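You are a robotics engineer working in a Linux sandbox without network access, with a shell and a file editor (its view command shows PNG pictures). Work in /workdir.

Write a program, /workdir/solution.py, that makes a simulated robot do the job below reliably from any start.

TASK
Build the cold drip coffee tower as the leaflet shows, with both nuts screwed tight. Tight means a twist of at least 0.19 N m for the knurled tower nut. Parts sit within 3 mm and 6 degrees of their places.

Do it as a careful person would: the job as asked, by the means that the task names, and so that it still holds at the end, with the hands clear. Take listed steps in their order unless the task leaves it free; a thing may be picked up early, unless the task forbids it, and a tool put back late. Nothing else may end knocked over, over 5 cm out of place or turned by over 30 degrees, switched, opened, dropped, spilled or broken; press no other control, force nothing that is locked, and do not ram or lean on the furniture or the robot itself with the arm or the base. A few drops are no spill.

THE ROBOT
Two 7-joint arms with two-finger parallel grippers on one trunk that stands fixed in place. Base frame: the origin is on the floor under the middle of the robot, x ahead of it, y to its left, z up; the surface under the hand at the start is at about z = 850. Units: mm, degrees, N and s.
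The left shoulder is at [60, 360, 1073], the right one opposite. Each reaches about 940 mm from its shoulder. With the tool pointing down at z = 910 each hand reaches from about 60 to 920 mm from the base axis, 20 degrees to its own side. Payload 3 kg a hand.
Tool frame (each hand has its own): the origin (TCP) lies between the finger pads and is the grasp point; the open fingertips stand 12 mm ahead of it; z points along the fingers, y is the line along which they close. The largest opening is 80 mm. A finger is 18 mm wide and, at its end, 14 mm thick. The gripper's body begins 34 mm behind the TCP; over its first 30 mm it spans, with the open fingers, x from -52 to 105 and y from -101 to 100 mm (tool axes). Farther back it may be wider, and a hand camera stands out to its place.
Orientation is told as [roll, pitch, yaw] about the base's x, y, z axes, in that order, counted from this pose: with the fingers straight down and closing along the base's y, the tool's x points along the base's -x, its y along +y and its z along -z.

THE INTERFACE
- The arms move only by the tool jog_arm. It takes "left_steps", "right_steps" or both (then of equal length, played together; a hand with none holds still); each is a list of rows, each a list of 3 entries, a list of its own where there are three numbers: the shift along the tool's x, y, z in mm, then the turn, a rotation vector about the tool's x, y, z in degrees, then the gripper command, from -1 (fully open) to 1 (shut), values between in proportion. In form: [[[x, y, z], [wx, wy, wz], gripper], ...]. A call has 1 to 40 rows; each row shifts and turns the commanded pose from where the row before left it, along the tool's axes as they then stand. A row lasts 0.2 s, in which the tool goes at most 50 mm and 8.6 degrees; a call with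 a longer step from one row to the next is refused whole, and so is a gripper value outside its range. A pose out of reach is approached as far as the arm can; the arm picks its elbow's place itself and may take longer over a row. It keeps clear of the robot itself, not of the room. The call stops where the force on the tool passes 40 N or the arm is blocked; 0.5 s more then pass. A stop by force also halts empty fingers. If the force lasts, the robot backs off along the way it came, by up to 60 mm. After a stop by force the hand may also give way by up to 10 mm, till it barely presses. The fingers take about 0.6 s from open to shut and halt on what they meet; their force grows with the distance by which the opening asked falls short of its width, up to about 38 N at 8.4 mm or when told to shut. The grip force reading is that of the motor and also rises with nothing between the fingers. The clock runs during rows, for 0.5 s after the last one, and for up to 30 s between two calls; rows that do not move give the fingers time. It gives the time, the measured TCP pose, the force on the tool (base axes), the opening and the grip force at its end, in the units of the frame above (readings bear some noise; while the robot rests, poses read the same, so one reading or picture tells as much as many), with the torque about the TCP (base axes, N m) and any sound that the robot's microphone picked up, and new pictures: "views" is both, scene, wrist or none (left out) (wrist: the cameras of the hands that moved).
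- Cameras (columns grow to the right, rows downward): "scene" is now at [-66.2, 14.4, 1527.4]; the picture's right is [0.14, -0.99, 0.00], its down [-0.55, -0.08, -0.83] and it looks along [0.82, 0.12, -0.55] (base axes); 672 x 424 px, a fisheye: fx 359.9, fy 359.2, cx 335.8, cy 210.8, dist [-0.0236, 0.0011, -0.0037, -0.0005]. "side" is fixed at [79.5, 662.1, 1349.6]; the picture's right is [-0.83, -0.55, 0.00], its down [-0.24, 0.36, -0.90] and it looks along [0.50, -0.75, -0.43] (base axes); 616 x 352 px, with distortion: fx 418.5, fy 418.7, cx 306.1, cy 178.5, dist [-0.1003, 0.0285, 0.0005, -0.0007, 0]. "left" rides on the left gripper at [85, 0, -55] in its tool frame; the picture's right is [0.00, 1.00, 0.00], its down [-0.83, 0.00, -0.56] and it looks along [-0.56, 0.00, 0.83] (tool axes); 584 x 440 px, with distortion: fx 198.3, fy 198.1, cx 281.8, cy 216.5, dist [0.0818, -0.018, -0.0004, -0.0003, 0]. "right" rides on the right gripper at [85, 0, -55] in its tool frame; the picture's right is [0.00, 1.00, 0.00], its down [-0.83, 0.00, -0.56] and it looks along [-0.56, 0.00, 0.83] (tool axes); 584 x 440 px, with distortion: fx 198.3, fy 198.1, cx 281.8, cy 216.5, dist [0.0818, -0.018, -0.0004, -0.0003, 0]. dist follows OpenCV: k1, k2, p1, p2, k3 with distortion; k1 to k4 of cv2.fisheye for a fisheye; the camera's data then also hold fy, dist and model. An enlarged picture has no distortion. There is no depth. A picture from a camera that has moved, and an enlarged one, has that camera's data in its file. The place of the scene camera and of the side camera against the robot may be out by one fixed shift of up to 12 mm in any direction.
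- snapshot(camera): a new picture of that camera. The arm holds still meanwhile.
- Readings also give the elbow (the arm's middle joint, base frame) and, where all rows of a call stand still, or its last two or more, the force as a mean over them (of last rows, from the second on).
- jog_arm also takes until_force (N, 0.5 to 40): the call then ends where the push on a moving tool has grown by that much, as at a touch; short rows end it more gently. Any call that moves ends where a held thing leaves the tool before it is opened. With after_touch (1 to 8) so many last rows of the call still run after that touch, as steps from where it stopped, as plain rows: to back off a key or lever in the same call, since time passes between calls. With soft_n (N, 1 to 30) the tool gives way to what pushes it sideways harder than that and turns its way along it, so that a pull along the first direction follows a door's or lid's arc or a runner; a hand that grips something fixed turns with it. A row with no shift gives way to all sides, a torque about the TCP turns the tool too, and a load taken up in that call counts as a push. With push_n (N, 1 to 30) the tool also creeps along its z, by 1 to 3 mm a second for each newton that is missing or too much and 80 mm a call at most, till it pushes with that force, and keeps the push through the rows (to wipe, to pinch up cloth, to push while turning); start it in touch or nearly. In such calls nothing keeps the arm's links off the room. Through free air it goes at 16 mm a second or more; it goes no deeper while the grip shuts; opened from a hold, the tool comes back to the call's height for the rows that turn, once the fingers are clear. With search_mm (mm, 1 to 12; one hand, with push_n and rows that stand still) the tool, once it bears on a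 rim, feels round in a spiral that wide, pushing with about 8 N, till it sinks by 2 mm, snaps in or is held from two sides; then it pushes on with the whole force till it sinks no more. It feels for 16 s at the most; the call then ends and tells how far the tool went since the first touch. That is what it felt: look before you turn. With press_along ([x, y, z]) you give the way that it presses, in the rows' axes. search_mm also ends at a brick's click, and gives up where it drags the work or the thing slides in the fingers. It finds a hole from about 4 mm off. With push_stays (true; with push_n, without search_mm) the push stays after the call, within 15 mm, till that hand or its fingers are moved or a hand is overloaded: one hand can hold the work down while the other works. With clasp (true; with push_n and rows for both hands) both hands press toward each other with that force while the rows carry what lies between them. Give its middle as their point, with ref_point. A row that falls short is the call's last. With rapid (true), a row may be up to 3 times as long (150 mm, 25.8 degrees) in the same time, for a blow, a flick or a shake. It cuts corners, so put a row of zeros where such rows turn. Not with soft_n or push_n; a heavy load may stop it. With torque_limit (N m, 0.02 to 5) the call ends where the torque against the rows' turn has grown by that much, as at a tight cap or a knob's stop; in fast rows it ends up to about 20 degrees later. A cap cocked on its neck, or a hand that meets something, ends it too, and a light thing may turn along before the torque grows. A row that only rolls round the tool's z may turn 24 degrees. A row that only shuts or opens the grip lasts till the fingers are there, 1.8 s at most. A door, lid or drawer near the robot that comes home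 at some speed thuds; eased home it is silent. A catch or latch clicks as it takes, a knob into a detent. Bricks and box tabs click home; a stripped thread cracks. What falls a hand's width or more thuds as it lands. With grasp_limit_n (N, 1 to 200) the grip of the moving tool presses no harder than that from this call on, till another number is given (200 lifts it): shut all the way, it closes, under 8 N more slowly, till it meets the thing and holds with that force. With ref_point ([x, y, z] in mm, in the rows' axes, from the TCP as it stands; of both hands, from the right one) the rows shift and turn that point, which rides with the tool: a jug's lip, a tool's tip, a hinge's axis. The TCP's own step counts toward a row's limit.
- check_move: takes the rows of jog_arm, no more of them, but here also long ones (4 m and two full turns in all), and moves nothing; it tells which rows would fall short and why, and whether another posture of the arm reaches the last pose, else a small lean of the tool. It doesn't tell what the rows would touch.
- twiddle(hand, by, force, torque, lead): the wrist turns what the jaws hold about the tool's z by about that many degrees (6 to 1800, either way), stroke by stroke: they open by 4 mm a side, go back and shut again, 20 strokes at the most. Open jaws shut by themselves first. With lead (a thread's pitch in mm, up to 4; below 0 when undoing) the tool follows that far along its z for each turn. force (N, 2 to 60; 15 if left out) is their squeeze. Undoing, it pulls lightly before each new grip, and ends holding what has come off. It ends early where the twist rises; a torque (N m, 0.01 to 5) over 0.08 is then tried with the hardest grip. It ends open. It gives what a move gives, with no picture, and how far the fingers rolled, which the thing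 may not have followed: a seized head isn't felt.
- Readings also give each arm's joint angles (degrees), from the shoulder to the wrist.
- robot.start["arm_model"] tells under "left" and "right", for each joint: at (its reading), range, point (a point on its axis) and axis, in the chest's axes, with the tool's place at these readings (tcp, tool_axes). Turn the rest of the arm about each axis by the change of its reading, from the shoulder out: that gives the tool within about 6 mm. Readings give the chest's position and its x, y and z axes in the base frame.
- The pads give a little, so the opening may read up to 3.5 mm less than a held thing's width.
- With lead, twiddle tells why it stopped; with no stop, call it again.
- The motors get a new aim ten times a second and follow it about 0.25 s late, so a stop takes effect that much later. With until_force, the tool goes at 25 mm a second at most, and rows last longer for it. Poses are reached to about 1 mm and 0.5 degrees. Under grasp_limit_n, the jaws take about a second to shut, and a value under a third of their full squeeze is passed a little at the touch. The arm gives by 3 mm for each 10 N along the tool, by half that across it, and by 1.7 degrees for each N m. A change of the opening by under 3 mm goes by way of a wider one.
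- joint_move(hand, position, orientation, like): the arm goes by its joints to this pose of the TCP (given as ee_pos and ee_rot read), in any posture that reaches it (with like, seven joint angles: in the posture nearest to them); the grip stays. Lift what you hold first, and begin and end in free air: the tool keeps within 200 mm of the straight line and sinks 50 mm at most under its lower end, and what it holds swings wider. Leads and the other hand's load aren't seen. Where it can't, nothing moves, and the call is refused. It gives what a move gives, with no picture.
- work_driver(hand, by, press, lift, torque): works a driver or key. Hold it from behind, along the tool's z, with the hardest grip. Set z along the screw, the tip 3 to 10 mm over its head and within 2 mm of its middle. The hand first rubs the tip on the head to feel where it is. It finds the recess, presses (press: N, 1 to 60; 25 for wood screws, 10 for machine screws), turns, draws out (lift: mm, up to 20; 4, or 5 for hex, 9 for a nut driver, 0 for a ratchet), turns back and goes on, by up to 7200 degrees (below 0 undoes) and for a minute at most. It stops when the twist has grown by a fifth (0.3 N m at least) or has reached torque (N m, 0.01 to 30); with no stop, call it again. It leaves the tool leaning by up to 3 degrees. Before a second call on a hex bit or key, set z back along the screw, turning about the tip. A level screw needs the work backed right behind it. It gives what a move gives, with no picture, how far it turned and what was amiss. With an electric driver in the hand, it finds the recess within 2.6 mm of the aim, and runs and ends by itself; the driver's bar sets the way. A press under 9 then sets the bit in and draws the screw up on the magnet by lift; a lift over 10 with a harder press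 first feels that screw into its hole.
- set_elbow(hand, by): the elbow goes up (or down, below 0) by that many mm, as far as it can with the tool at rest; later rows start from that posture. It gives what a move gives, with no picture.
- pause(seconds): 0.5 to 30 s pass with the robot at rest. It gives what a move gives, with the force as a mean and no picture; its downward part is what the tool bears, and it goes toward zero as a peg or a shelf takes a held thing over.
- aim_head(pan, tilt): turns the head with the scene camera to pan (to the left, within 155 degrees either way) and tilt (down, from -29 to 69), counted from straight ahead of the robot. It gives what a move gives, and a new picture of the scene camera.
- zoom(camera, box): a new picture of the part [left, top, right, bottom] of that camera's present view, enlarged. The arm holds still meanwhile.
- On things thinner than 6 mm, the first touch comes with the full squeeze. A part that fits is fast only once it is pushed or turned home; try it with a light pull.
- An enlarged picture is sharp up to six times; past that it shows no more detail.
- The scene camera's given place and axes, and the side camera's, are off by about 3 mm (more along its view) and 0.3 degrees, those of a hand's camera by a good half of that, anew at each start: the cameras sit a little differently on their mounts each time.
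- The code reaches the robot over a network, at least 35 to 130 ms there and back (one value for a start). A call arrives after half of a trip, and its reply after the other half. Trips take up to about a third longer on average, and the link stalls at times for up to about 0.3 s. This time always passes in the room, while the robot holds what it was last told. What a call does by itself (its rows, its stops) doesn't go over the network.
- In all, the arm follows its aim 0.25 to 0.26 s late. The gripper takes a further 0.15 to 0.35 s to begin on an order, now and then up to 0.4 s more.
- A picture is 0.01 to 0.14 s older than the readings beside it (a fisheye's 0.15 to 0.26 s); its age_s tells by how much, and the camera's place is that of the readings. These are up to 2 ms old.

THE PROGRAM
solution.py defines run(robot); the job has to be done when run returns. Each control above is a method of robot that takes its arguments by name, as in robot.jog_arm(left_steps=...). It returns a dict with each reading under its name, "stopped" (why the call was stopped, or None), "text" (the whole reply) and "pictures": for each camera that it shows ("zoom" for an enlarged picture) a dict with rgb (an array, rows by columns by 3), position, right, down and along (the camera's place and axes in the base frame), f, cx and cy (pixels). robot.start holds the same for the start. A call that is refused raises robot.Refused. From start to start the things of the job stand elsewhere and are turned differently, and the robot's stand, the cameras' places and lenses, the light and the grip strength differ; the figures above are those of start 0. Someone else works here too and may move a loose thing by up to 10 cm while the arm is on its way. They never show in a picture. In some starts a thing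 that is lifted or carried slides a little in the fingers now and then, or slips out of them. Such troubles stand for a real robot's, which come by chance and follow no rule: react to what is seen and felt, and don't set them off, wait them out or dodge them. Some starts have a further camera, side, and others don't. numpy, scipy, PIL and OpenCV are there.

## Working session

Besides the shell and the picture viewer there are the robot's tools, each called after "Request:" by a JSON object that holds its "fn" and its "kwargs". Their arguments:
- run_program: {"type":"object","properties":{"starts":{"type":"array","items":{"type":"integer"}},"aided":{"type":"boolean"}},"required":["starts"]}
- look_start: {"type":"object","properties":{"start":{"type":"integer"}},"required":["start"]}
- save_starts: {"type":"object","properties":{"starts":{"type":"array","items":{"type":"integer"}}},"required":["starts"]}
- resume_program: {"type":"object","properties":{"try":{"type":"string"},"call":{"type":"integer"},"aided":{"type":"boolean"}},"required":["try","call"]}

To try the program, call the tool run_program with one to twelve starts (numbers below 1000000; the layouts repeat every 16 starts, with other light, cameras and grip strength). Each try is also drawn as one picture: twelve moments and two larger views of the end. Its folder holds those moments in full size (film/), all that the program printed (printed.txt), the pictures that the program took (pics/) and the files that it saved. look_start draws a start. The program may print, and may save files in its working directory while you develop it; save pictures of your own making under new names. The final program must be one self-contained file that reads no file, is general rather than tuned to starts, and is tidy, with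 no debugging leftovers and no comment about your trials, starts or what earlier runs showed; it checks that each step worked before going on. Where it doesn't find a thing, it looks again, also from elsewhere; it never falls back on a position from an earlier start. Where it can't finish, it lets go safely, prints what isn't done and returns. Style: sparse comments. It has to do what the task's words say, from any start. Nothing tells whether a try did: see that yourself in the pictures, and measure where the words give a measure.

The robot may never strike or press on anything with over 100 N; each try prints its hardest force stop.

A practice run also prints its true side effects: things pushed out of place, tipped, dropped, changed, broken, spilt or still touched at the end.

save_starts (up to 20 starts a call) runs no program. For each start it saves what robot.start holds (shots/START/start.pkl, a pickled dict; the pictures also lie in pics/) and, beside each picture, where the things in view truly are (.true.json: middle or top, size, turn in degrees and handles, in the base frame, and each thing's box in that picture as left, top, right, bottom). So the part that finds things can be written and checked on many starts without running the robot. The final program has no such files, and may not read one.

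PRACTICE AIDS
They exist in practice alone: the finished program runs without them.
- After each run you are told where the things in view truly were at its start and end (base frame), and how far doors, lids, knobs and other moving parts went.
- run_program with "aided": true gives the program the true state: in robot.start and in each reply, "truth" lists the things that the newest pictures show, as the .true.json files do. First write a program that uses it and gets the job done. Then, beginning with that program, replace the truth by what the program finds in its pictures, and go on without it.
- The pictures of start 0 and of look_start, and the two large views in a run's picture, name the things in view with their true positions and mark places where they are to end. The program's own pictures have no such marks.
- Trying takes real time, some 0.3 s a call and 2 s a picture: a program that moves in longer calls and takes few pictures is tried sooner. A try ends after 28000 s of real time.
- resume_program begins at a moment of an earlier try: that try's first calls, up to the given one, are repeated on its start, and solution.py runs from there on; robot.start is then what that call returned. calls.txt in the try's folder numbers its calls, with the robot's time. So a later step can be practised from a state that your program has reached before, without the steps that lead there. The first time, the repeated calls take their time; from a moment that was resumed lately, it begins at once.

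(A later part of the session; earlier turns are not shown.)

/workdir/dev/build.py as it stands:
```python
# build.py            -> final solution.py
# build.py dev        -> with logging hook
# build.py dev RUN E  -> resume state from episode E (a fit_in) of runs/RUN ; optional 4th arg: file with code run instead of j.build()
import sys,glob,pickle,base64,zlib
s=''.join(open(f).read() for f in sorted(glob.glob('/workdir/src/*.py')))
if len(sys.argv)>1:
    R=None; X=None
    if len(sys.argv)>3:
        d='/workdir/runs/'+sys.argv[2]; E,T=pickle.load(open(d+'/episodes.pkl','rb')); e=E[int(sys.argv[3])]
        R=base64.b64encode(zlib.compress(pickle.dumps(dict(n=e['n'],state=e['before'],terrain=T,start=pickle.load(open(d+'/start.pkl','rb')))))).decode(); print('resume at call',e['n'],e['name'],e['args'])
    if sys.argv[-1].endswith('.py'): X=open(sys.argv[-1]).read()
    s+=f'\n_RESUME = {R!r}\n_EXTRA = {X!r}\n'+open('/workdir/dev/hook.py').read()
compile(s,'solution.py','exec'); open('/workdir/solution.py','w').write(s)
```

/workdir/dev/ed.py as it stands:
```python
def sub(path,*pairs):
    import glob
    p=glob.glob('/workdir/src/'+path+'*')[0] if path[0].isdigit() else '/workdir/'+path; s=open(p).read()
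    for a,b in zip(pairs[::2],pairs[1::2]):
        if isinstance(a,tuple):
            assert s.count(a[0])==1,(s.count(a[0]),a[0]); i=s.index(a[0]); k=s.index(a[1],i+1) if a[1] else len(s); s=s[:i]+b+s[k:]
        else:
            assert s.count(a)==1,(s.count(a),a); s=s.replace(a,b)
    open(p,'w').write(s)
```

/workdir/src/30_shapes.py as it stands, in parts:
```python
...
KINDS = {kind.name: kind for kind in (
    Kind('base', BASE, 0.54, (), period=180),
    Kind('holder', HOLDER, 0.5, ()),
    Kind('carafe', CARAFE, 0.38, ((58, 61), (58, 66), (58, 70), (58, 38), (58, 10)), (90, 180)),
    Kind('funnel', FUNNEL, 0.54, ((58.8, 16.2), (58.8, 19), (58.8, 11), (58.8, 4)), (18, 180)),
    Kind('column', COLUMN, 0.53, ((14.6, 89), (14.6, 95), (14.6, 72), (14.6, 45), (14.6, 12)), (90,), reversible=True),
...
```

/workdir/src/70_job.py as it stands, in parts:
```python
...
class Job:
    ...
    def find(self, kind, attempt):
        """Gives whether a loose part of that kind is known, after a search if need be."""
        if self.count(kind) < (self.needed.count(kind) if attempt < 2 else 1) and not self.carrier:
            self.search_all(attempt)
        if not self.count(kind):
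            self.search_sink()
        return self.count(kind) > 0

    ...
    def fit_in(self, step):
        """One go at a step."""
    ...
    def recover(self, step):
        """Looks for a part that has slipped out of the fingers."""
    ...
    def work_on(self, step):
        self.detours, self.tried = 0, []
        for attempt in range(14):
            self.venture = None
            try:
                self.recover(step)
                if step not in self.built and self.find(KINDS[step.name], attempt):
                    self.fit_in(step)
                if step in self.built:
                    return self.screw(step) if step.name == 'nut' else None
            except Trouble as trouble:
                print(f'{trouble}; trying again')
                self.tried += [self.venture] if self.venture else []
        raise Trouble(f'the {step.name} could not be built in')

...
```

Request:
{"fn": "run_program", "kwargs": {"starts": [1,9], "aided": true}}

```text
start 1: the program ran to its end; ended at 263 s after 164 calls; force stops 1, the hardest at 40 N; side effects: none; picture: runs/031_start1/film.png
truly, at the start (base frame, mm): tower base middle [627.0, 26.0, 979.0], turned 4.0 degrees; glass carafe middle [747.0, -223.0, 886.0], turned -150.0 degrees; carafe funnel middle [418.0, -57.0, 858.0], turned 19.0 degrees; brass column middle [645.0, 290.0, 908.0], turned -90.0 degrees; brass column middle [645.0, 240.0, 908.0], turned -90.0 degrees; brass column middle [645.0, 190.0, 908.0], turned -90.0 degrees; brass column middle [645.0, 140.0, 908.0], turned -90.0 degrees; dark shelf middle [565.0, 215.0, 873.0], turned -90.0 degrees; pale shelf middle [475.0, 215.0, 873.0], turned -90.0 degrees; grounds glass middle [473.0, -324.0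, 894.0], turned -167.0 degrees; filter disc middle [740.0, -99.0, 874.0], turned -155.0 degrees; drip spreader middle [418.0, 38.0, 858.0], turned 6.0 degrees; drip valve middle [398.0, -189.0, 882.0], turned 39.0 degrees; tank bung middle [568.0, 359.0, 856.0], turned 97.0 degrees; water tank middle [639.0, -85.0, 896.0], turned 61.0 degrees; tank lid middle [648.0, -361.0, 870.0], turned -145.0 degrees
truly, at the end (base frame, mm): tower base middle [627.0, 26.0, 979.0], turned 4.0 degrees; glass carafe middle [747.0, -223.0, 886.0], turned -150.0 degrees; carafe funnel middle [457.0, -74.0, 858.0], turned 19.0 degrees; brass column middle [645.0, 290.0, 908.0], turned -90.0 degrees; brass column middle [645.0, 240.0, 908.0], turned -90.0 degrees; brass column middle [645.0, 190.0, 908.0], turned -90.0 degrees; brass column middle [645.0, 140.0, 908.0], turned -90.0 degrees; dark shelf middle [565.0, 215.0, 873.0], turned -90.0 degrees; pale shelf middle [475.0, 215.0, 873.0], turned -90.0 degrees; grounds glass middle [528.0, -325.0, 883.0], turned -91.0 degrees; filter disc middle [742.0, -127.0, 874.0], turned -153.0 degrees; drip spreader middle [449.0, 7.0, 858.0], turned 6.0 degrees; drip valve middle [415.0, -190.0, 871.0], turned 44.0 degrees; tank bung middle [568.0, 360.0, 856.0], turned 97.0 degrees; water tank middle [639.0, -85.0, 896.0], turned 61.0 degrees; tank lid middle [648.0, -361.0, 870.0], turned -145.0 degrees
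filter slant 0 way [ -0. -45.   0.] moved d[  3.13 -28.45   0.33] r[ 0.   -0.   -0.02]
nut no drag
grounds glass slant 15 way [45.  0.  0.] moved d[19.24 -0.24 25.46] r[ 0.27 89.62 -0.53]
spreader slant 0 way [ 32. -32.   0.] moved d[ 31.26 -30.07  -1.13] r[-0.09  0.02 -0.01]
valve slant 0 way [45.  0.  0.] moved d[ 0.76 -2.57  2.73] r[-11.25  53.1   -7.26]
bung slant 0 way [32. 32.  0.] moved d[0.19 1.04 0.45] r[-0.01  0.   -0.  ]
funnel slant 0 way [ 42. -17.   0.] moved d[ 39.57 -16.64  -0.24] r[-0.   -0.   -0.02]
built 0 calls 164 t 263 pics 78 cpu 46 real 445 mem ['519', '239']

start 9: the program ran to its end; ended at 307 s after 167 calls; force stops 0; side effects: none; picture: runs/031_start9/film.png
truly, at the start (base frame, mm): tower base middle [619.0, -17.0, 979.0], turned -95.0 degrees; glass carafe middle [809.0, -16.0, 886.0], turned 44.0 degrees; carafe funnel middle [556.0, -178.0, 866.0], turned 139.0 degrees; brass column middle [745.0, 290.0, 908.0], turned -90.0 degrees; brass column middle [745.0, 240.0, 908.0], turned -90.0 degrees; brass column middle [745.0, 190.0, 908.0], turned -90.0 degrees; brass column middle [745.0, 140.0, 908.0], turned -90.0 degrees; dark shelf middle [665.0, 215.0, 873.0], turned -90.0 degrees; pale shelf middle [575.0, 215.0, 873.0], turned -90.0 degrees; grounds glass middle [919.0, -221.0, 886.0], turned -5.0 degrees; filter disc middle [507.0, -4.0, 874.0], turned 87.0 degrees; drip spreader middle [556.0, -350.0, 866.0], turned 103.0 degrees; drip valve middle [680.0, -352.0, 868.0], turned -127.0 degrees; tank bung middle [749.0, 68.0, 856.0], turned -124.0 degrees; water tank middle [860.0, -135.0, 896.0], turned 94.0 degrees; tank lid middle [733.0, -188.0, 871.0], turned 151.0 degrees
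truly, at the end (base frame, mm): tower base middle [619.0, -17.0, 979.0], turned -95.0 degrees; glass carafe middle [809.0, -16.0, 886.0], turned 44.0 degrees; carafe funnel middle [568.0, -201.0, 866.0], turned 139.0 degrees; brass column middle [745.0, 290.0, 908.0], turned -90.0 degrees; brass column middle [745.0, 240.0, 908.0], turned -90.0 degrees; brass column middle [745.0, 190.0, 908.0], turned -90.0 degrees; brass column middle [745.0, 140.0, 908.0], turned -90.0 degrees; dark shelf middle [665.0, 215.0, 873.0], turned -90.0 degrees; pale shelf middle [575.0, 215.0, 873.0], turned -90.0 degrees; grounds glass middle [934.0, -189.0, 886.0], turned 31.0 degrees; filter disc middle [507.0, -34.0, 874.0], turned 88.0 degrees; drip spreader middle [568.0, -343.0, 866.0], turned 111.0 degrees; drip valve middle [669.0, -366.0, 865.0], turned -151.0 degrees; tank bung middle [749.0, 68.0, 856.0], turned -124.0 degrees; water tank middle [860.0, -135.0, 896.0], turned 94.0 degrees; tank lid middle [733.0, -188.0, 871.0], turned 151.0 degrees
filter slant 0 way [ -0. -45.   0.] moved d[ -0.18 -29.8    0.31] r[0.01 0.   0.02]
nut slant 0 way [ -0. -45.   0.] moved d[ -0.75 -39.82  -0.09] r[-0.  0.  0.]
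grounds glass slant 30 way [-42. -17.   0.] moved d[-121.74  186.87  107.39] r[176.48 -31.29  -1.19]
spreader slant 30 way [32. 32.  0.] moved d[12.43  7.2   0.44] r[0.01 0.01 0.01]
valve slant 15 way [-32. -32.   0.] moved d[ 2.8   2.65 -0.58] r[ 64.02 -54.24 -16.84]
bung no drag
funnel slant 0 way [ 17. -42.   0.] moved d[ 12.16 -23.25  -0.05] r[ 0.01  0.   -0.  ]
built 0 calls 167 t 307 pics 78 cpu 80 real 511 mem ['487', '229']
```

```bash
cd /workdir && for r in 031_start1 031_start9; do grep -B2 -A1 push_n runs/$r/log.txt | sed -E 's/ +/ /g' | cut -c1-200; echo; done
```

```text
 83 104.4 < observe 0.2s True d[ 0.16 0.13 -0.11] r[-0. 0.04 -0. ] [739.6 -98.8 849.7] lean 0.1 yaw 0.0 TRUE-EST [ 0.4 -0.3 -0.2] tilt 0 yaw -155.0
 84 107.2 . jog_a r 10 {'until_force': 4} [739.8, -99.3, 913.1] [0.0, 0.1, -14.9] F [-0.2, -0.7, 0.4] T [0.01, 0.0, -0.01] w 5.3 
 85 112.8 . jog_a r 25 {'push_n': 4} [739.9, -143.4, 911.5] [0.1, 0.1, -14.9] F [0.4, 1.0, 3.7] T [0.1, 0.0, 0.01] w 5.5 
 86 114.3 . jog_a r 5 [739.5, -144.0, 960.9] [0.0, 0.1, -14.9] F [-0.3, 0.4, -0.9] T [-0.01, -0.03, -0.02] w 5.2 
--
 96 129.3 < observe 0.3s True d[ 0.03 -0.07 -0.2 ] r[ 0. -0.02 -0. ] [ 473.6 -324.2 857.4] lean 0.1 yaw 0.0 TRUE-EST [-0.5 0.2 0.6] tilt 0 yaw -167.0
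 97 132.2 . jog_a r 10 {'until_force': 4} [468.4, -324.2, 946.0] [0.1, 14.9, 0.2] F [0.1, -0.4, -0.9] T [0.01, 0.0, 0.0] w 25.5 
 98 137.7 . jog_a r 25 {'push_n': 4} [513.4, -323.9, 944.3] [0.1, 14.9, 0.2] F [0.9, 0.7, 4.4] T [0.01, 0.09, -0.03] w 25.6 
 99 139.3 . jog_a r 5 [512.1, -324.2, 995.3] [0.1, 14.8, 0.2] F [0.4, 0.7, -0.3] T [0.0, 0.03, 0.02] w 25.5 
--
 110 153.5 < observe 0.2s True d[-0.03 0.04 -0.12] r[ 0. -0.03 0. ] [418.4 37.9 850.1] lean 0.1 yaw 0.0 TRUE-EST [-0.4 0.1 -0.1] tilt 0 yaw 6.0
 111 156.3 . jog_a r 10 {'until_force': 4} [418.2, 37.9, 880.4] [-0.2, -0.1, 44.9] F [-0.9, 0.0, 0.5] T [0.02, -0.01, -0.01] w 26.3 
 112 161.6 . jog_a r 24 {'push_n': 4} [449.8, 6.5, 878.0] [0.0, -0.2, 45.0] F [-1.2, 1.7, 5.2] T [0.03, 0.07, -0.06] w 26.5 
 113 163.2 . jog_a r 5 [449.6, 5.7, 930.0] [-0.1, -0.2, 44.9] F [1.1, -0.8, 0.4] T [0.02, 0.03, -0.01] w 26.0 
--
 126 187.0 < observe 0.4s True d[ 0.01 -0.08 -0.06] r[-0.2 0.03 0.09] [ 393.1 -183.7 857.2] lean 0.3 yaw 39.3 TRUE-EST [ 4.9 -5.4 0.8] tilt 0 yaw 39.0
 127 189.9 . jog_a l 10 {'until_force': 4} [392.8, -182.9, 919.3] [0.0, -3.1, -75.0] F [0.0, -0.8, -0.1] T [0.01, 0.02, -0.01] w 7.5 
 128 195.5 . jog_a l 25 {'push_n': 4} [438.3, -182.1, 906.0] [-0.1, -3.2, -74.9] F [0.4, 0.2, 3.7] T [-0.01, 0.02, -0.02] w 7.5 
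 129 197.2 . jog_a l 6 [436.7, -182.1, 967.3] [0.0, -3.1, -75.0] F [-0.2, -0.1, -0.1] T [0.01, -0.02, 0.01] w 7.5 
--
 139 217.8 < observe 0.3s True d[-0.09 0.11 0.07] r[ 0.02 -0.05 0. ] [567.9 359.1 850.5] lean 0.1 yaw 0.0 TRUE-EST [ 0.1 -0.1 -0.5] tilt 0 yaw 97.0
 140 220.7 . jog_a l 10 {'until_force': 4} [567.9, 358.5, 876.5] [0.1, 0.1, -15.1] F [0.4, -0.5, 0.4] T [0.03, 0.01, 0.02] w 13.2 
 141 222.8 . jog_a l 25 {'push_n': 4} [568.4, 360.8, 874.3] [0.1, 0.1, -15.1] F [0.3, 0.0, 0.3] T [-0.02, 0.01, -0.01] w 13.2 stopped in row 9 (left hand): the force on the tool passed its limit at 40
 142 224.4 . jog_a l 5 [568.8, 360.9, 926.1] [0.1, 0.0, -15.1] F [0.2, -0.1, 0.8] T [-0.01, 0.0, 0.02] w 13.2 
--
 154 242.3 < observe 0.2s True d[-0.03 0.05 0.17] r[-0.03 -0.01 -0. ] [417.7 -56.7 850.5] lean 0.0 yaw -0.0 TRUE-EST [ 0.3 -0.3 -0.5] tilt 0 yaw 19.0
 155 245.1 . jog_a l 10 {'until_force': 4} [418.1, -56.8, 880.8] [0.2, -0.1, -89.9] F [-0.2, -0.5, 0.3] T [0.03, -0.03, 0.01] w 29.2 
 156 250.6 . jog_a l 25 {'push_n': 4} [458.9, -74.6, 878.2] [0.0, 0.0, -90.0] F [-1.1, 0.1, 5.3] T [0.04, 0.02, 0.01] w 29.3 
 157 252.2 . jog_a l 5 [458.6, -74.4, 929.8] [0.0, -0.1, -90.0] F [0.5, 0.1, -0.9] T [0.01, 0.02, -0.01] w 29.2 

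 84 117.9 < observe 0.2s True d[-0.21 0.29 0.03] r[-0.05 -0. 0. ] [507. -4.2 849.9] lean 0.1 yaw -0.0 TRUE-EST [-0. 0.2 -0.4] tilt 0 yaw 87.0
 85 120.8 . jog_a r 10 {'until_force': 4} [507.9, -4.7, 912.8] [0.0, 0.2, 29.9] F [0.2, 0.0, 1.0] T [-0.01, 0.0, 0.01] w 6.0 
 86 126.4 . jog_a r 25 {'push_n': 4} [507.2, -48.5, 911.4] [0.1, 0.1, 29.9] F [-1.1, 1.3, 5.3] T [0.06, 0.02, 0.02] w 6.3 
 87 128.0 . jog_a r 5 [507.4, -50.2, 962.6] [0.0, 0.2, 29.9] F [0.7, -0.6, -1.1] T [0.03, 0.02, -0.02] w 6.1 
--
 99 149.1 < observe 0.2s True d[-0.09 0.09 -0.27] r[ 0. -0. -0.] [501.1 66.3 849.4] lean 0.0 yaw -0.0 
 100 152.0 . jog_a r 10 {'until_force': 4} [501.1, 67.3, 883.2] [0.2, 0.1, 59.9] F [0.3, 0.8, -0.3] T [0.0, -0.01, -0.01] w 12.9 
 101 157.6 . jog_a r 25 {'push_n': 4} [501.7, 23.3, 880.1] [0.2, 0.0, 59.9] F [0.8, 2.3, 3.7] T [0.03, 0.0, -0.01] w 12.9 
 102 159.2 . jog_a r 5 [501.3, 22.9, 931.8] [0.2, 0.0, 59.8] F [0.8, -0.2, -0.2] T [-0.01, -0.03, 0.03] w 12.9 
--
 115 179.0 < observe 0.2s True d[-0.13 -0.19 0.06] r[ 0.01 -0.07 -0. ] [ 919.4 -220.5 850. ] lean 0.1 yaw 0.0 TRUE-EST [-0.3 -0.5 -0. ] tilt 0 yaw -5.0
 116 181.9 . jog_a r 10 {'until_force': 4} [920.5, -219.7, 939.7] [0.0, -30.0, 14.9] F [-0.3, 0.0, 0.0] T [-0.01, 0.0, 0.01] w 25.0 
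 117 187.3 . jog_a r 24 {'push_n': 4} [878.6, -236.7, 933.9] [0.1, -30.1, 14.9] F [-0.9, 0.8, 3.3] T [0.09, 0.0, 0.02] w 25.1 
 118 189.2 . jog_a r 6 [878.5, -238.0, 989.3] [0.0, -29.9, 14.9] F [1.0, -0.4, -1.2] T [-0.05, -0.01, -0.03] w 25.0 
--
 128 214.6 < observe 0.3s True d[-0.06 0. 0.32] r[-0.04 -0.01 -0. ] [ 555.9 -350.2 859.1] lean 0.1 yaw -0.0 TRUE-EST [ 0.1 0.2 -1.1] tilt 0 yaw 103.0
 129 217.6 . jog_a r 10 {'until_force': 4} [553.9, -350.2, 892.6] [0.0, 29.9, 0.0] F [0.0, -0.6, -0.5] T [0.0, -0.01, -0.02] w 26.3 
 130 223.2 . jog_a r 25 {'push_n': 4} [585.8, -317.6, 879.7] [-0.2, 29.9, -0.1] F [-0.5, -0.9, 4.9] T [-0.11, 0.05, -0.04] w 26.4 
 131 225.0 . jog_a r 6 [586.0, -319.8, 942.1] [0.0, 29.8, 0.0] F [0.2, 0.1, 0.1] T [-0.02, -0.01, 0.02] w 26.4 
--
 143 242.7 < observe 0.6s True d[ 0.03 0.06 -0.32] r[-0.01 0.15 0.31] [ 687.7 -369.2 849.9] lean 37.1 yaw -127.1 TRUE-EST [-7. 2.7 -1. ] tilt 38 yaw -127.0
 144 246.1 . jog_a r 10 {'until_force': 4} [687.1, -351.0, 908.2] [0.3, 13.6, 90.3] F [-0.5, -1.2, -0.5] T [-0.01, -0.01, 0.03] w 8.3 
 145 251.7 . jog_a r 25 {'push_n': 4} [654.4, -382.4, 900.1] [0.3, 13.6, 90.4] F [-0.1, 0.3, -0.2] T [0.0, 0.0, 0.0] w 8.3 
 146 253.5 . jog_a r 6 [655.7, -381.4, 957.8] [0.4, 13.5, 90.4] F [0.5, -0.5, -0.2] T [0.01, 0.03, -0.03] w 8.3 
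--
 157 282.2 < observe 0.3s True d[-0.04 0.1 -0.09] r[-0.03 0.01 -0. ] [ 555.9 -177.9 858.4] lean 0.1 yaw 0.0 TRUE-EST [ 0.1 -0.1 -0.4] tilt 0 yaw 139.0
 158 285.2 . jog_a r 10 {'until_force': 4} [556.3, -177.6, 888.8] [0.0, -0.2, -60.1] F [0.4, -0.2, -0.8] T [-0.03, 0.05, 0.01] w 29.4 
 159 290.8 . jog_a r 25 {'push_n': 4} [573.1, -219.4, 886.3] [0.0, -0.1, -60.0] F [-0.4, 1.3, 3.7] T [0.07, 0.02, 0.0] w 29.4 
 160 292.4 . jog_a r 5 [572.5, -220.5, 938.5] [0.0, -0.2, -60.1] F [0.3, -0.3, 0.1] T [-0.01, 0.0, 0.01] w 29.4 
```

```bash
cd /workdir && python3 - <<'EOF'
exec(open('/workdir/dev/ed.py').read())
sub('70', """        self.detours, self.tried = 0, []
        for attempt in range(14):
            self.venture = None
            try:
                self.recover(step)
                if step not in self.built and self.find(KINDS[step.name], attempt):
                    self.fit_in(step)
                if step in self.built:
""", """        self.detours, self.tried, in_vain = 0, [], 0
        for attempt in range(16):
            self.venture = None
            try:
                self.recover(step)
                if step not in self.built:
                    if self.find(KINDS[step.name], attempt):
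                        self.fit_in(step)
                    elif (in_vain := in_vain + 1) == 5:
                        break
                if step in self.built:
""")
EOF
python3 dev/build.py dev; cp -r src keep/src_032
```

```text
(no output)
```

Request:
{"fn": "run_program", "kwargs": {"starts": [208,209,210,212,213,218,219,220,222,223]}}

```text
start 208: the program ran to its end; ended at 1295 s after 749 calls; force stops 0; side effects: none; picture: runs/032_start208/film.png
truly, at the start (base frame, mm): tower base middle [513.0, -92.0, 979.0], turned 20.0 degrees; glass carafe middle [765.0, -240.0, 886.0], turned 10.0 degrees; carafe funnel middle [687.0, -112.0, 858.0], turned -34.0 degrees; brass column middle [695.0, 240.0, 908.0], turned -90.0 degrees; brass column middle [695.0, 190.0, 908.0], turned -90.0 degrees; brass column middle [695.0, 140.0, 908.0], turned -90.0 degrees; brass column middle [695.0, 90.0, 908.0], turned -90.0 degrees; dark shelf middle [615.0, 165.0, 873.0], turned -90.0 degrees; pale shelf middle [525.0, 165.0, 873.0], turned -90.0 degrees; grounds glass middle [574.0, -308.0, 894.0], turned -14.0 degrees; filter disc middle [682.0, -437.0, 874.0], turned -88.0 degrees; drip spreader middle [820.0, -105.0, 858.0], turned -83.0 degrees; drip valve middle [485.0, -253.0, 882.0], turned -180.0 degrees; tank bung middle [465.0, 235.0, 864.0], turned 109.0 degrees; water tank middle [610.0, -224.0, 904.0], turned -45.0 degrees; tank lid middle [566.0, -413.0, 870.0], turned -123.0 degrees
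truly, at the end (base frame, mm): tower base middle [513.0, -92.0, 979.0], turned 20.0 degrees; glass carafe middle [513.0, -93.0, 910.0], turned 30.0 degrees; carafe funnel middle [513.0, -93.0, 947.0], turned 102.0 degrees; brass column middle [571.0, -72.0, 1034.0], turned -120.0 degrees; brass column middle [455.0, -113.0, 1034.0], turned -131.0 degrees; brass column middle [454.0, -113.0, 924.0], turned -70.0 degrees; brass column middle [571.0, -71.0, 924.0], turned -40.0 degrees; dark shelf middle [513.0, -92.0, 979.0], turned -160.0 degrees; pale shelf middle [513.0, -92.0, 1089.0], turned -160.0 degrees; grounds glass middle [512.0, -92.0, 1010.0], turned 21.0 degrees; filter disc middle [512.0, -92.0, 1012.0], turned -53.0 degrees; drip spreader middle [513.0, -92.0, 1047.0], turned -123.0 degrees; drip valve middle [516.0, -99.0, 1094.0], turned 20.0 degrees; tank bung middle [513.0, -92.0, 1110.0], turned 85.0 degrees; water tank middle [514.0, -91.0, 1150.0], turned -25.0 degrees; tank lid middle [514.0, -91.0, 1202.0], turned -26.0 degrees
the funnel slipped out of the fingers; trying again
built 17 calls 749 t 1295 pics 215 cpu 116 real 2740 mem ['488', '233']

start 209: the program ran to its end; ended at 1167 s after 685 calls; force stops 0; side effects: none; picture: runs/032_start209/film.png
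truly, at the start (base frame, mm): tower base middle [627.0, 26.0, 979.0], turned 4.0 degrees; glass carafe middle [747.0, -223.0, 886.0], turned -150.0 degrees; carafe funnel middle [418.0, -57.0, 858.0], turned 19.0 degrees; brass column middle [645.0, 290.0, 908.0], turned -90.0 degrees; brass column middle [645.0, 240.0, 908.0], turned -90.0 degrees; brass column middle [645.0, 190.0, 908.0], turned -90.0 degrees; brass column middle [645.0, 140.0, 908.0], turned -90.0 degrees; dark shelf middle [565.0, 215.0, 873.0], turned -90.0 degrees; pale shelf middle [475.0, 215.0, 873.0], turned -90.0 degrees; grounds glass middle [473.0, -324.0, 894.0], turned -167.0 degrees; filter disc middle [740.0, -99.0, 874.0], turned -155.0 degrees; drip spreader middle [418.0, 38.0, 858.0], turned 6.0 degrees; drip valve middle [398.0, -189.0, 882.0], turned 39.0 degrees; tank bung middle [568.0, 359.0, 856.0], turned 97.0 degrees; water tank middle [639.0, -85.0, 896.0], turned 61.0 degrees; tank lid middle [648.0, -361.0, 870.0], turned -145.0 degrees
truly, at the end (base frame, mm): tower base middle [628.0, 26.0, 979.0], turned 4.0 degrees; glass carafe middle [627.0, 25.0, 910.0], turned -146.0 degrees; carafe funnel middle [628.0, 25.0, 947.0], turned 68.0 degrees; brass column middle [690.0, 30.0, 924.0], turned -101.0 degrees; brass column middle [566.0, 22.0, 924.0], turned -72.0 degrees; brass column middle [689.0, 30.0, 1034.0], turned -71.0 degrees; brass column middle [566.0, 22.0, 1034.0], turned -102.0 degrees; dark shelf middle [628.0, 26.0, 979.0], turned -176.0 degrees; pale shelf middle [627.0, 26.0, 1089.0], turned -176.0 degrees; grounds glass middle [628.0, 25.0, 1010.0], turned -133.0 degrees; filter disc middle [628.0, 26.0, 1012.0], turned -151.0 degrees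; drip spreader middle [628.0, 26.0, 1047.0], turned 9.0 degrees; drip valve middle [628.0, 19.0, 1094.0], turned 3.0 degrees; tank bung middle [627.0, 26.0, 1110.0], turned 70.0 degrees; water tank middle [627.0, 26.0, 1150.0], turned 65.0 degrees; tank lid middle [627.0, 25.0, 1202.0], turned -95.0 degrees
built 17 calls 685 t 1167 pics 195 cpu 84 real 2535 mem ['518', '245']

start 210: the program ran to its end; ended at 1469 s after 942 calls; force stops 0; side effects: none; picture: runs/032_start210/film.png
truly, at the start (base frame, mm): tower base middle [713.0, -45.0, 979.0], turned 169.0 degrees; glass carafe middle [593.0, -378.0, 890.0], turned -167.0 degrees; carafe funnel middle [613.0, -258.0, 866.0], turned 81.0 degrees; brass column middle [745.0, 290.0, 908.0], turned -90.0 degrees; brass column middle [745.0, 240.0, 908.0], turned -90.0 degrees; brass column middle [745.0, 190.0, 908.0], turned -90.0 degrees; brass column middle [745.0, 140.0, 908.0], turned -90.0 degrees; dark shelf middle [665.0, 215.0, 873.0], turned -90.0 degrees; pale shelf middle [575.0, 215.0, 873.0], turned -90.0 degrees; grounds glass middle [751.0, -197.0, 894.0], turned -110.0 degrees; filter disc middle [567.0, -51.0, 874.0], turned 136.0 degrees; drip spreader middle [545.0, -132.0, 865.0], turned 142.0 degrees; drip valve middle [477.0, -233.0, 869.0], turned 79.0 degrees; tank bung middle [585.0, 332.0, 861.0], turned -115.0 degrees; water tank middle [733.0, -637.0, 735.0], turned 170.0 degrees; tank lid middle [879.0, -155.0, 863.0], turned -166.0 degrees
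truly, at the end (base frame, mm): tower base middle [715.0, -54.0, 979.0], turned 161.0 degrees; glass carafe middle [715.0, -54.0, 910.0], turned -6.0 degrees; carafe funnel middle [715.0, -53.0, 947.0], turned 122.0 degrees; brass column middle [657.0, -34.0, 924.0], turned -139.0 degrees; brass column middle [774.0, -74.0, 924.0], turned -109.0 degrees; brass column middle [657.0, -34.0, 1034.0], turned -111.0 degrees; brass column middle [774.0, -75.0, 1034.0], turned -20.0 degrees; dark shelf middle [714.0, -54.0, 979.0], turned 160.0 degrees; pale shelf middle [715.0, -55.0, 1089.0], turned 160.0 degrees; grounds glass middle [714.0, -54.0, 1010.0], turned -116.0 degrees; filter disc middle [713.0, -53.0, 1012.0], turned 102.0 degrees; drip spreader middle [714.0, -53.0, 1047.0], turned 60.0 degrees; drip valve middle [718.0, -47.0, 1094.0], turned 161.0 degrees; tank bung middle [715.0, -55.0, 1110.0], turned 153.0 degrees; water tank middle [715.0, -55.0, 1150.0], turned -101.0 degrees; tank lid middle [715.0, -55.0, 1202.0], turned -170.0 degrees
built 17 calls 942 t 1469 pics 279 cpu 170 real 3017 mem ['505', '289']

start 212: the program ran to its end; ended at 1154 s after 734 calls; force stops 0; side effects: none; picture: runs/032_start212/film.png
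truly, at the start (base frame, mm): tower base middle [513.0, 20.0, 979.0], turned 99.0 degrees; glass carafe middle [678.0, 102.0, 886.0], turned 89.0 degrees; carafe funnel middle [355.0, -7.0, 858.0], turned -153.0 degrees; brass column middle [645.0, 340.0, 908.0], turned -90.0 degrees; brass column middle [645.0, 290.0, 908.0], turned -90.0 degrees; brass column middle [645.0, 240.0, 908.0], turned -90.0 degrees; brass column middle [645.0, 190.0, 908.0], turned -90.0 degrees; dark shelf middle [565.0, 265.0, 873.0], turned -90.0 degrees; pale shelf middle [475.0, 265.0, 873.0], turned -90.0 degrees; grounds glass middle [448.0, -186.0, 894.0], turned -155.0 degrees; filter disc middle [402.0, -284.0, 882.0], turned 120.0 degrees; drip spreader middle [699.0, -21.0, 858.0], turned -159.0 degrees; drip valve middle [398.0, -99.0, 882.0], turned 90.0 degrees; tank bung middle [458.0, 477.0, 856.0], turned 147.0 degrees; water tank middle [768.0, -210.0, 896.0], turned 63.0 degrees; tank lid middle [640.0, -330.0, 864.0], turned 12.0 degrees
truly, at the end (base frame, mm): tower base middle [512.0, 20.0, 979.0], turned 99.0 degrees; glass carafe middle [513.0, 20.0, 910.0], turned 53.0 degrees; carafe funnel middle [514.0, 19.0, 947.0], turned -159.0 degrees; brass column middle [503.0, 81.0, 924.0], turned 174.0 degrees; brass column middle [521.0, -41.0, 924.0], turned -171.0 degrees; brass column middle [503.0, 80.0, 1034.0], turned -112.0 degrees; brass column middle [521.0, -42.0, 1034.0], turned -111.0 degrees; dark shelf middle [512.0, 20.0, 979.0], turned -81.0 degrees; pale shelf middle [512.0, 20.0, 1089.0], turned 98.0 degrees; grounds glass middle [512.0, 20.0, 1010.0], turned -117.0 degrees; filter disc middle [512.0, 20.0, 1012.0], turned 173.0 degrees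; drip spreader middle [512.0, 19.0, 1047.0], turned 150.0 degrees; drip valve middle [520.0, 20.0, 1094.0], turned 96.0 degrees; tank bung middle [512.0, 19.0, 1110.0], turned 77.0 degrees; water tank middle [513.0, 19.0, 1150.0], turned 86.0 degrees; tank lid middle [512.0, 19.0, 1202.0], turned 51.0 degrees
built 17 calls 734 t 1154 pics 206 cpu 74 real 2460 mem ['494', '229']

start 213: the program ran to its end; ended at 1133 s after 688 calls; force stops 0; side effects: none; picture: runs/032_start213/film.png
truly, at the start (base frame, mm): tower base middle [494.0, -106.0, 979.0], turned -89.0 degrees; glass carafe middle [705.0, -363.0, 886.0], turned 102.0 degrees; carafe funnel middle [637.0, -61.0, 858.0], turned 5.0 degrees; brass column middle [589.0, 191.0, 908.0], turned -90.0 degrees; brass column middle [589.0, 141.0, 908.0], turned -90.0 degrees; brass column middle [589.0, 91.0, 908.0], turned -90.0 degrees; brass column middle [589.0, 41.0, 908.0], turned -90.0 degrees; dark shelf middle [509.0, 116.0, 873.0], turned -90.0 degrees; pale shelf middle [419.0, 116.0, 873.0], turned -90.0 degrees; grounds glass middle [502.0, -363.0, 894.0], turned -90.0 degrees; filter disc middle [689.0, -224.0, 874.0], turned -174.0 degrees; drip spreader middle [306.0, -161.0, 858.0], turned 31.0 degrees; drip valve middle [326.0, -281.0, 872.0], turned 140.0 degrees; tank bung middle [386.0, -125.0, 856.0], turned -172.0 degrees; water tank middle [550.0, -478.0, 896.0], turned 67.0 degrees; tank lid middle [363.0, -438.0, 871.0], turned 42.0 degrees
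truly, at the end (base frame, mm): tower base middle [494.0, -106.0, 979.0], turned -89.0 degrees; glass carafe middle [495.0, -106.0, 910.0], turned 148.0 degrees; carafe funnel middle [495.0, -106.0, 947.0], turned 65.0 degrees; brass column middle [494.0, -44.0, 1034.0], turned -105.0 degrees; brass column middle [495.0, -168.0, 1034.0], turned -120.0 degrees; brass column middle [494.0, -44.0, 924.0], turned -45.0 degrees; brass column middle [495.0, -168.0, 924.0], turned -92.0 degrees; dark shelf middle [495.0, -106.0, 979.0], turned -89.0 degrees; pale shelf middle [495.0, -106.0, 1089.0], turned -89.0 degrees; grounds glass middle [495.0, -105.0, 1010.0], turned -14.0 degrees; filter disc middle [495.0, -106.0, 1012.0], turned -144.0 degrees; drip spreader middle [494.0, -105.0, 1047.0], turned 91.0 degrees; drip valve middle [487.0, -106.0, 1094.0], turned -89.0 degrees; tank bung middle [494.0, -106.0, 1110.0], turned -171.0 degrees; water tank middle [494.0, -106.0, 1150.0], turned 98.0 degrees; tank lid middle [494.0, -106.0, 1202.0], turned -34.0 degrees
built 17 calls 688 t 1133 pics 200 cpu 95 real 2424 mem ['505', '213']

start 218: the program ran to its end; ended at 1298 s after 744 calls; force stops 0; side effects: none; picture: runs/032_start218/film.png
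truly, at the start (base frame, mm): tower base middle [643.0, 27.0, 979.0], turned -98.0 degrees; glass carafe middle [789.0, 63.0, 886.0], turned -114.0 degrees; carafe funnel middle [797.0, -27.0, 858.0], turned -95.0 degrees; brass column middle [745.0, 340.0, 908.0], turned -90.0 degrees; brass column middle [745.0, 290.0, 908.0], turned -90.0 degrees; brass column middle [745.0, 240.0, 908.0], turned -90.0 degrees; brass column middle [745.0, 190.0, 908.0], turned -90.0 degrees; dark shelf middle [665.0, 265.0, 873.0], turned -90.0 degrees; pale shelf middle [575.0, 265.0, 873.0], turned -90.0 degrees; grounds glass middle [910.0, -122.0, 886.0], turned -176.0 degrees; filter disc middle [517.0, -286.0, 882.0], turned 150.0 degrees; drip spreader middle [510.0, 57.0, 858.0], turned -127.0 degrees; drip valve middle [516.0, -27.0, 865.0], turned -123.0 degrees; tank bung middle [453.0, 279.0, 856.0], turned 175.0 degrees; water tank middle [710.0, -288.0, 904.0], turned -73.0 degrees; tank lid middle [651.0, -158.0, 871.0], turned -151.0 degrees
truly, at the end (base frame, mm): tower base middle [642.0, 28.0, 979.0], turned -99.0 degrees; glass carafe middle [642.0, 28.0, 910.0], turned -32.0 degrees; carafe funnel middle [642.0, 28.0, 947.0], turned -148.0 degrees; brass column middle [652.0, 89.0, 924.0], turned -143.0 degrees; brass column middle [633.0, -33.0, 1034.0], turned -114.0 degrees; brass column middle [633.0, -33.0, 924.0], turned -98.0 degrees; brass column middle [652.0, 89.0, 1034.0], turned -99.0 degrees; dark shelf middle [642.0, 28.0, 979.0], turned -99.0 degrees; pale shelf middle [643.0, 28.0, 1089.0], turned -99.0 degrees; grounds glass middle [643.0, 28.0, 1010.0], turned 142.0 degrees; filter disc middle [644.0, 27.0, 1012.0], turned 171.0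 degrees; drip spreader middle [642.0, 27.0, 1047.0], turned -135.0 degrees; drip valve middle [635.0, 29.0, 1094.0], turned -99.0 degrees; tank bung middle [643.0, 28.0, 1110.0], turned 168.0 degrees; water tank middle [643.0, 27.0, 1150.0], turned -126.0 degrees; tank lid middle [643.0, 27.0, 1202.0], turned 75.0 degrees
the tank slipped out of the fingers; trying again
built 17 calls 744 t 1298 pics 216 cpu 106 real 2622 mem ['495', '235']

start 219: the program ran to its end; ended at 745 s after 416 calls; force stops 0; side effects: none; picture: runs/032_start219/film.png
truly, at the start (base frame, mm): tower base middle [653.0, 26.0, 979.0], turned -4.0 degrees; glass carafe middle [510.0, -96.0, 894.0], turned -80.0 degrees; carafe funnel middle [450.0, 26.0, 858.0], turned -150.0 degrees; brass column middle [693.0, 332.0, 908.0], turned -90.0 degrees; brass column middle [693.0, 282.0, 908.0], turned -90.0 degrees; brass column middle [693.0, 232.0, 908.0], turned -90.0 degrees; brass column middle [694.0, 182.0, 908.0], turned -90.0 degrees; dark shelf middle [613.0, 256.0, 873.0], turned -90.0 degrees; pale shelf middle [523.0, 255.0, 873.0], turned -90.0 degrees; grounds glass middle [681.0, -209.0, 894.0], turned -89.0 degrees; filter disc middle [841.0, -75.0, 874.0], turned 142.0 degrees; drip spreader middle [790.0, -318.0, 858.0], turned 104.0 degrees; drip valve middle [449.0, -178.0, 882.0], turned -58.0 degrees; tank bung middle [445.0, 301.0, 864.0], turned -178.0 degrees; water tank middle [833.0, -205.0, 896.0], turned -27.0 degrees; tank lid middle [586.0, -299.0, 871.0], turned 123.0 degrees
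truly, at the end (base frame, mm): tower base middle [653.0, 26.0, 979.0], turned -4.0 degrees; glass carafe middle [653.0, 26.0, 910.0], turned -99.0 degrees; carafe funnel middle [653.0, 26.0, 947.0], turned -139.0 degrees; brass column middle [715.0, 21.0, 924.0], turned -153.0 degrees; brass column middle [591.0, 31.0, 924.0], turned -76.0 degrees; brass column middle [693.0, 232.0, 908.0], turned -90.0 degrees; brass column middle [694.0, 182.0, 908.0], turned -90.0 degrees; dark shelf middle [654.0, 26.0, 979.0], turned 176.0 degrees; pale shelf middle [523.0, 255.0, 873.0], turned -90.0 degrees; grounds glass middle [653.0, 26.0, 1010.0], turned -79.0 degrees; filter disc middle [924.0, -20.0, 874.0], turned 138.0 degrees; drip spreader middle [790.0, -318.0, 858.0], turned 104.0 degrees; drip valve middle [449.0, -178.0, 882.0], turned -58.0 degrees; tank bung middle [445.0, 301.0, 864.0], turned -178.0 degrees; water tank middle [833.0, -205.0, 896.0], turned -27.0 degrees; tank lid middle [586.0, -299.0, 871.0], turned 123.0 degrees
the fingers missed the filter; trying again
the filter cannot be gripped where it was seen; trying again
the filter cannot be gripped where it was seen; trying again
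the filter cannot be gripped where it was seen; trying again
the filter cannot be gripped where it was seen; trying again
the filter cannot be gripped where it was seen; trying again
the filter cannot be gripped where it was seen; trying again
the filter cannot be gripped where it was seen; trying again
the filter cannot be gripped where it was seen; trying again
the filter cannot be gripped where it was seen; trying again
the filter cannot be gripped where it was seen; trying again
the filter cannot be gripped where it was seen; trying again
the filter cannot be gripped where it was seen; trying again
the filter cannot be gripped where it was seen; trying again
the filter cannot be gripped where it was seen; trying again
STOPPED the filter could not be built in
built 6 calls 416 t 745 pics 150 cpu 240 real 1522 mem ['511', '232']

start 220: the program ran to its end; ended at 1273 s after 768 calls; force stops 0; side effects: none; picture: runs/032_start220/film.png
truly, at the start (base frame, mm): tower base middle [478.0, -8.0, 979.0], turned -93.0 degrees; glass carafe middle [685.0, -70.0, 886.0], turned 161.0 degrees; carafe funnel middle [664.0, -173.0, 866.0], turned 122.0 degrees; brass column middle [696.0, 301.0, 908.0], turned -90.0 degrees; brass column middle [695.0, 251.0, 908.0], turned -90.0 degrees; brass column middle [695.0, 201.0, 908.0], turned -90.0 degrees; brass column middle [695.0, 151.0, 908.0], turned -90.0 degrees; dark shelf middle [615.0, 226.0, 873.0], turned -90.0 degrees; pale shelf middle [525.0, 226.0, 873.0], turned -90.0 degrees; grounds glass middle [839.0, -198.0, 886.0], turned 6.0 degrees; filter disc middle [679.0, -380.0, 874.0], turned 117.0 degrees; drip spreader middle [560.0, -202.0, 866.0], turned -155.0 degrees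; drip valve middle [448.0, -300.0, 880.0], turned -178.0 degrees; tank bung middle [764.0, -37.0, 856.0], turned 43.0 degrees; water tank middle [653.0, -273.0, 904.0], turned -136.0 degrees; tank lid middle [541.0, -318.0, 871.0], turned -91.0 degrees
truly, at the end (base frame, mm): tower base middle [477.0, -9.0, 979.0], turned -94.0 degrees; glass carafe middle [477.0, -9.0, 910.0], turned 171.0 degrees; carafe funnel middle [477.0, -9.0, 947.0], turned 132.0 degrees; brass column middle [472.0, -71.0, 1034.0], turned -144.0 degrees; brass column middle [482.0, 53.0, 1034.0], turned -125.0 degrees; brass column middle [481.0, 53.0, 924.0], turned -20.0 degrees; brass column middle [472.0, -70.0, 924.0], turned -50.0 degrees; dark shelf middle [477.0, -9.0, 979.0], turned 86.0 degrees; pale shelf middle [477.0, -9.0, 1089.0], turned -95.0 degrees; grounds glass middle [477.0, -9.0, 1010.0], turned 91.0 degrees; filter disc middle [478.0, -10.0, 1012.0], turned -172.0 degrees; drip spreader middle [478.0, -9.0, 1047.0], turned -129.0 degrees; drip valve middle [470.0, -8.0, 1094.0], turned -95.0 degrees; tank bung middle [478.0, -9.0, 1110.0], turned 39.0 degrees; water tank middle [478.0, -8.0, 1150.0], turned -110.0 degrees; tank lid middle [478.0, -9.0, 1202.0], turned -53.0 degrees
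built 17 calls 768 t 1273 pics 212 cpu 90 real 2813 mem ['466', '215']

start 222: the program ran to its end; ended at 1239 s after 697 calls; force stops 0; side effects: none; picture: runs/032_start222/film.png
truly, at the start (base frame, mm): tower base middle [669.0, -6.0, 979.0], turned -90.0 degrees; glass carafe middle [815.0, 1.0, 886.0], turned 89.0 degrees; carafe funnel middle [559.0, 23.0, 858.0], turned 100.0 degrees; brass column middle [728.0, 283.0, 908.0], turned -90.0 degrees; brass column middle [728.0, 233.0, 908.0], turned -90.0 degrees; brass column middle [729.0, 183.0, 908.0], turned -90.0 degrees; brass column middle [729.0, 133.0, 908.0], turned -90.0 degrees; dark shelf middle [649.0, 208.0, 873.0], turned -90.0 degrees; pale shelf middle [559.0, 207.0, 873.0], turned -90.0 degrees; grounds glass middle [847.0, -155.0, 886.0], turned -2.0 degrees; filter disc middle [501.0, -131.0, 882.0], turned -130.0 degrees; drip spreader middle [625.0, -174.0, 866.0], turned 36.0 degrees; drip valve middle [494.0, -340.0, 882.0], turned -131.0 degrees; tank bung middle [577.0, -59.0, 856.0], turned -152.0 degrees; water tank middle [513.0, -220.0, 904.0], turned -6.0 degrees; tank lid middle [723.0, -197.0, 871.0], turned 128.0 degrees
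truly, at the end (base frame, mm): tower base middle [668.0, -5.0, 979.0], turned -92.0 degrees; glass carafe middle [668.0, -4.0, 910.0], turned 12.0 degrees; carafe funnel middle [668.0, -4.0, 947.0], turned 69.0 degrees; brass column middle [667.0, -66.0, 924.0], turned -31.0 degrees; brass column middle [671.0, 58.0, 924.0], turned -92.0 degrees; brass column middle [667.0, -67.0, 1034.0], turned -77.0 degrees; brass column middle [670.0, 57.0, 1034.0], turned -77.0 degrees; dark shelf middle [668.0, -4.0, 979.0], turned -92.0 degrees; pale shelf middle [669.0, -5.0, 1089.0], turned -92.0 degrees; grounds glass middle [668.0, -4.0, 1010.0], turned 56.0 degrees; filter disc middle [667.0, -4.0, 1012.0], turned -131.0 degrees; drip spreader middle [668.0, -4.0, 1047.0], turned 4.0 degrees; drip valve middle [661.0, -4.0, 1094.0], turned -92.0 degrees; tank bung middle [669.0, -4.0, 1110.0], turned -137.0 degrees; water tank middle [669.0, -4.0, 1150.0], turned -97.0 degrees; tank lid middle [669.0, -4.0, 1202.0], turned 167.0 degrees
the nut slipped out of the fingers; trying again
the lid slipped out of the fingers; trying again
built 17 calls 696 t 1239 pics 198 cpu 89 real 2597 mem ['481', '234']

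start 223: the program ran to its end; ended at 1127 s after 685 calls; force stops 0; side effects: none; picture: runs/032_start223/film.png
truly, at the start (base frame, mm): tower base middle [610.0, 83.0, 979.0], turned 180.0 degrees; glass carafe middle [772.0, -188.0, 886.0], turned -116.0 degrees; carafe funnel middle [468.0, 28.0, 858.0], turned -174.0 degrees; brass column middle [695.0, 340.0, 908.0], turned -90.0 degrees; brass column middle [695.0, 290.0, 908.0], turned -90.0 degrees; brass column middle [695.0, 240.0, 908.0], turned -90.0 degrees; brass column middle [695.0, 190.0, 908.0], turned -90.0 degrees; dark shelf middle [615.0, 265.0, 873.0], turned -90.0 degrees; pale shelf middle [525.0, 265.0, 873.0], turned -90.0 degrees; grounds glass middle [776.0, -41.0, 886.0], turned 115.0 degrees; filter disc middle [505.0, -206.0, 882.0], turned -89.0 degrees; drip spreader middle [799.0, -294.0, 858.0], turned 10.0 degrees; drip valve middle [608.0, -318.0, 865.0], turned -111.0 degrees; tank bung middle [681.0, -14.0, 856.0], turned 23.0 degrees; water tank middle [622.0, -238.0, 904.0], turned 157.0 degrees; tank lid middle [616.0, -111.0, 871.0], turned -104.0 degrees
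truly, at the end (base frame, mm): tower base middle [610.0, 83.0, 979.0], turned 179.0 degrees; glass carafe middle [611.0, 83.0, 910.0], turned -117.0 degrees; carafe funnel middle [611.0, 83.0, 947.0], turned -175.0 degrees; brass column middle [549.0, 83.0, 924.0], turned -134.0 degrees; brass column middle [673.0, 82.0, 924.0], turned -135.0 degrees; brass column middle [549.0, 83.0, 1034.0], turned -106.0 degrees; brass column middle [673.0, 82.0, 1034.0], turned -92.0 degrees; dark shelf middle [611.0, 83.0, 979.0], turned 179.0 degrees; pale shelf middle [610.0, 82.0, 1089.0], turned 179.0 degrees; grounds glass middle [611.0, 83.0, 1010.0], turned 84.0 degrees; filter disc middle [611.0, 84.0, 1012.0], turned -29.0 degrees; drip spreader middle [610.0, 82.0, 1047.0], turned 35.0 degrees; drip valve middle [611.0, 90.0, 1094.0], turned 177.0 degrees; tank bung middle [611.0, 82.0, 1110.0], turned 23.0 degrees; water tank middle [611.0, 81.0, 1150.0], turned -69.0 degrees; tank lid middle [610.0, 82.0, 1202.0], turned -90.0 degrees
built 17 calls 685 t 1127 pics 195 cpu 86 real 2412 mem ['508', '239']
```

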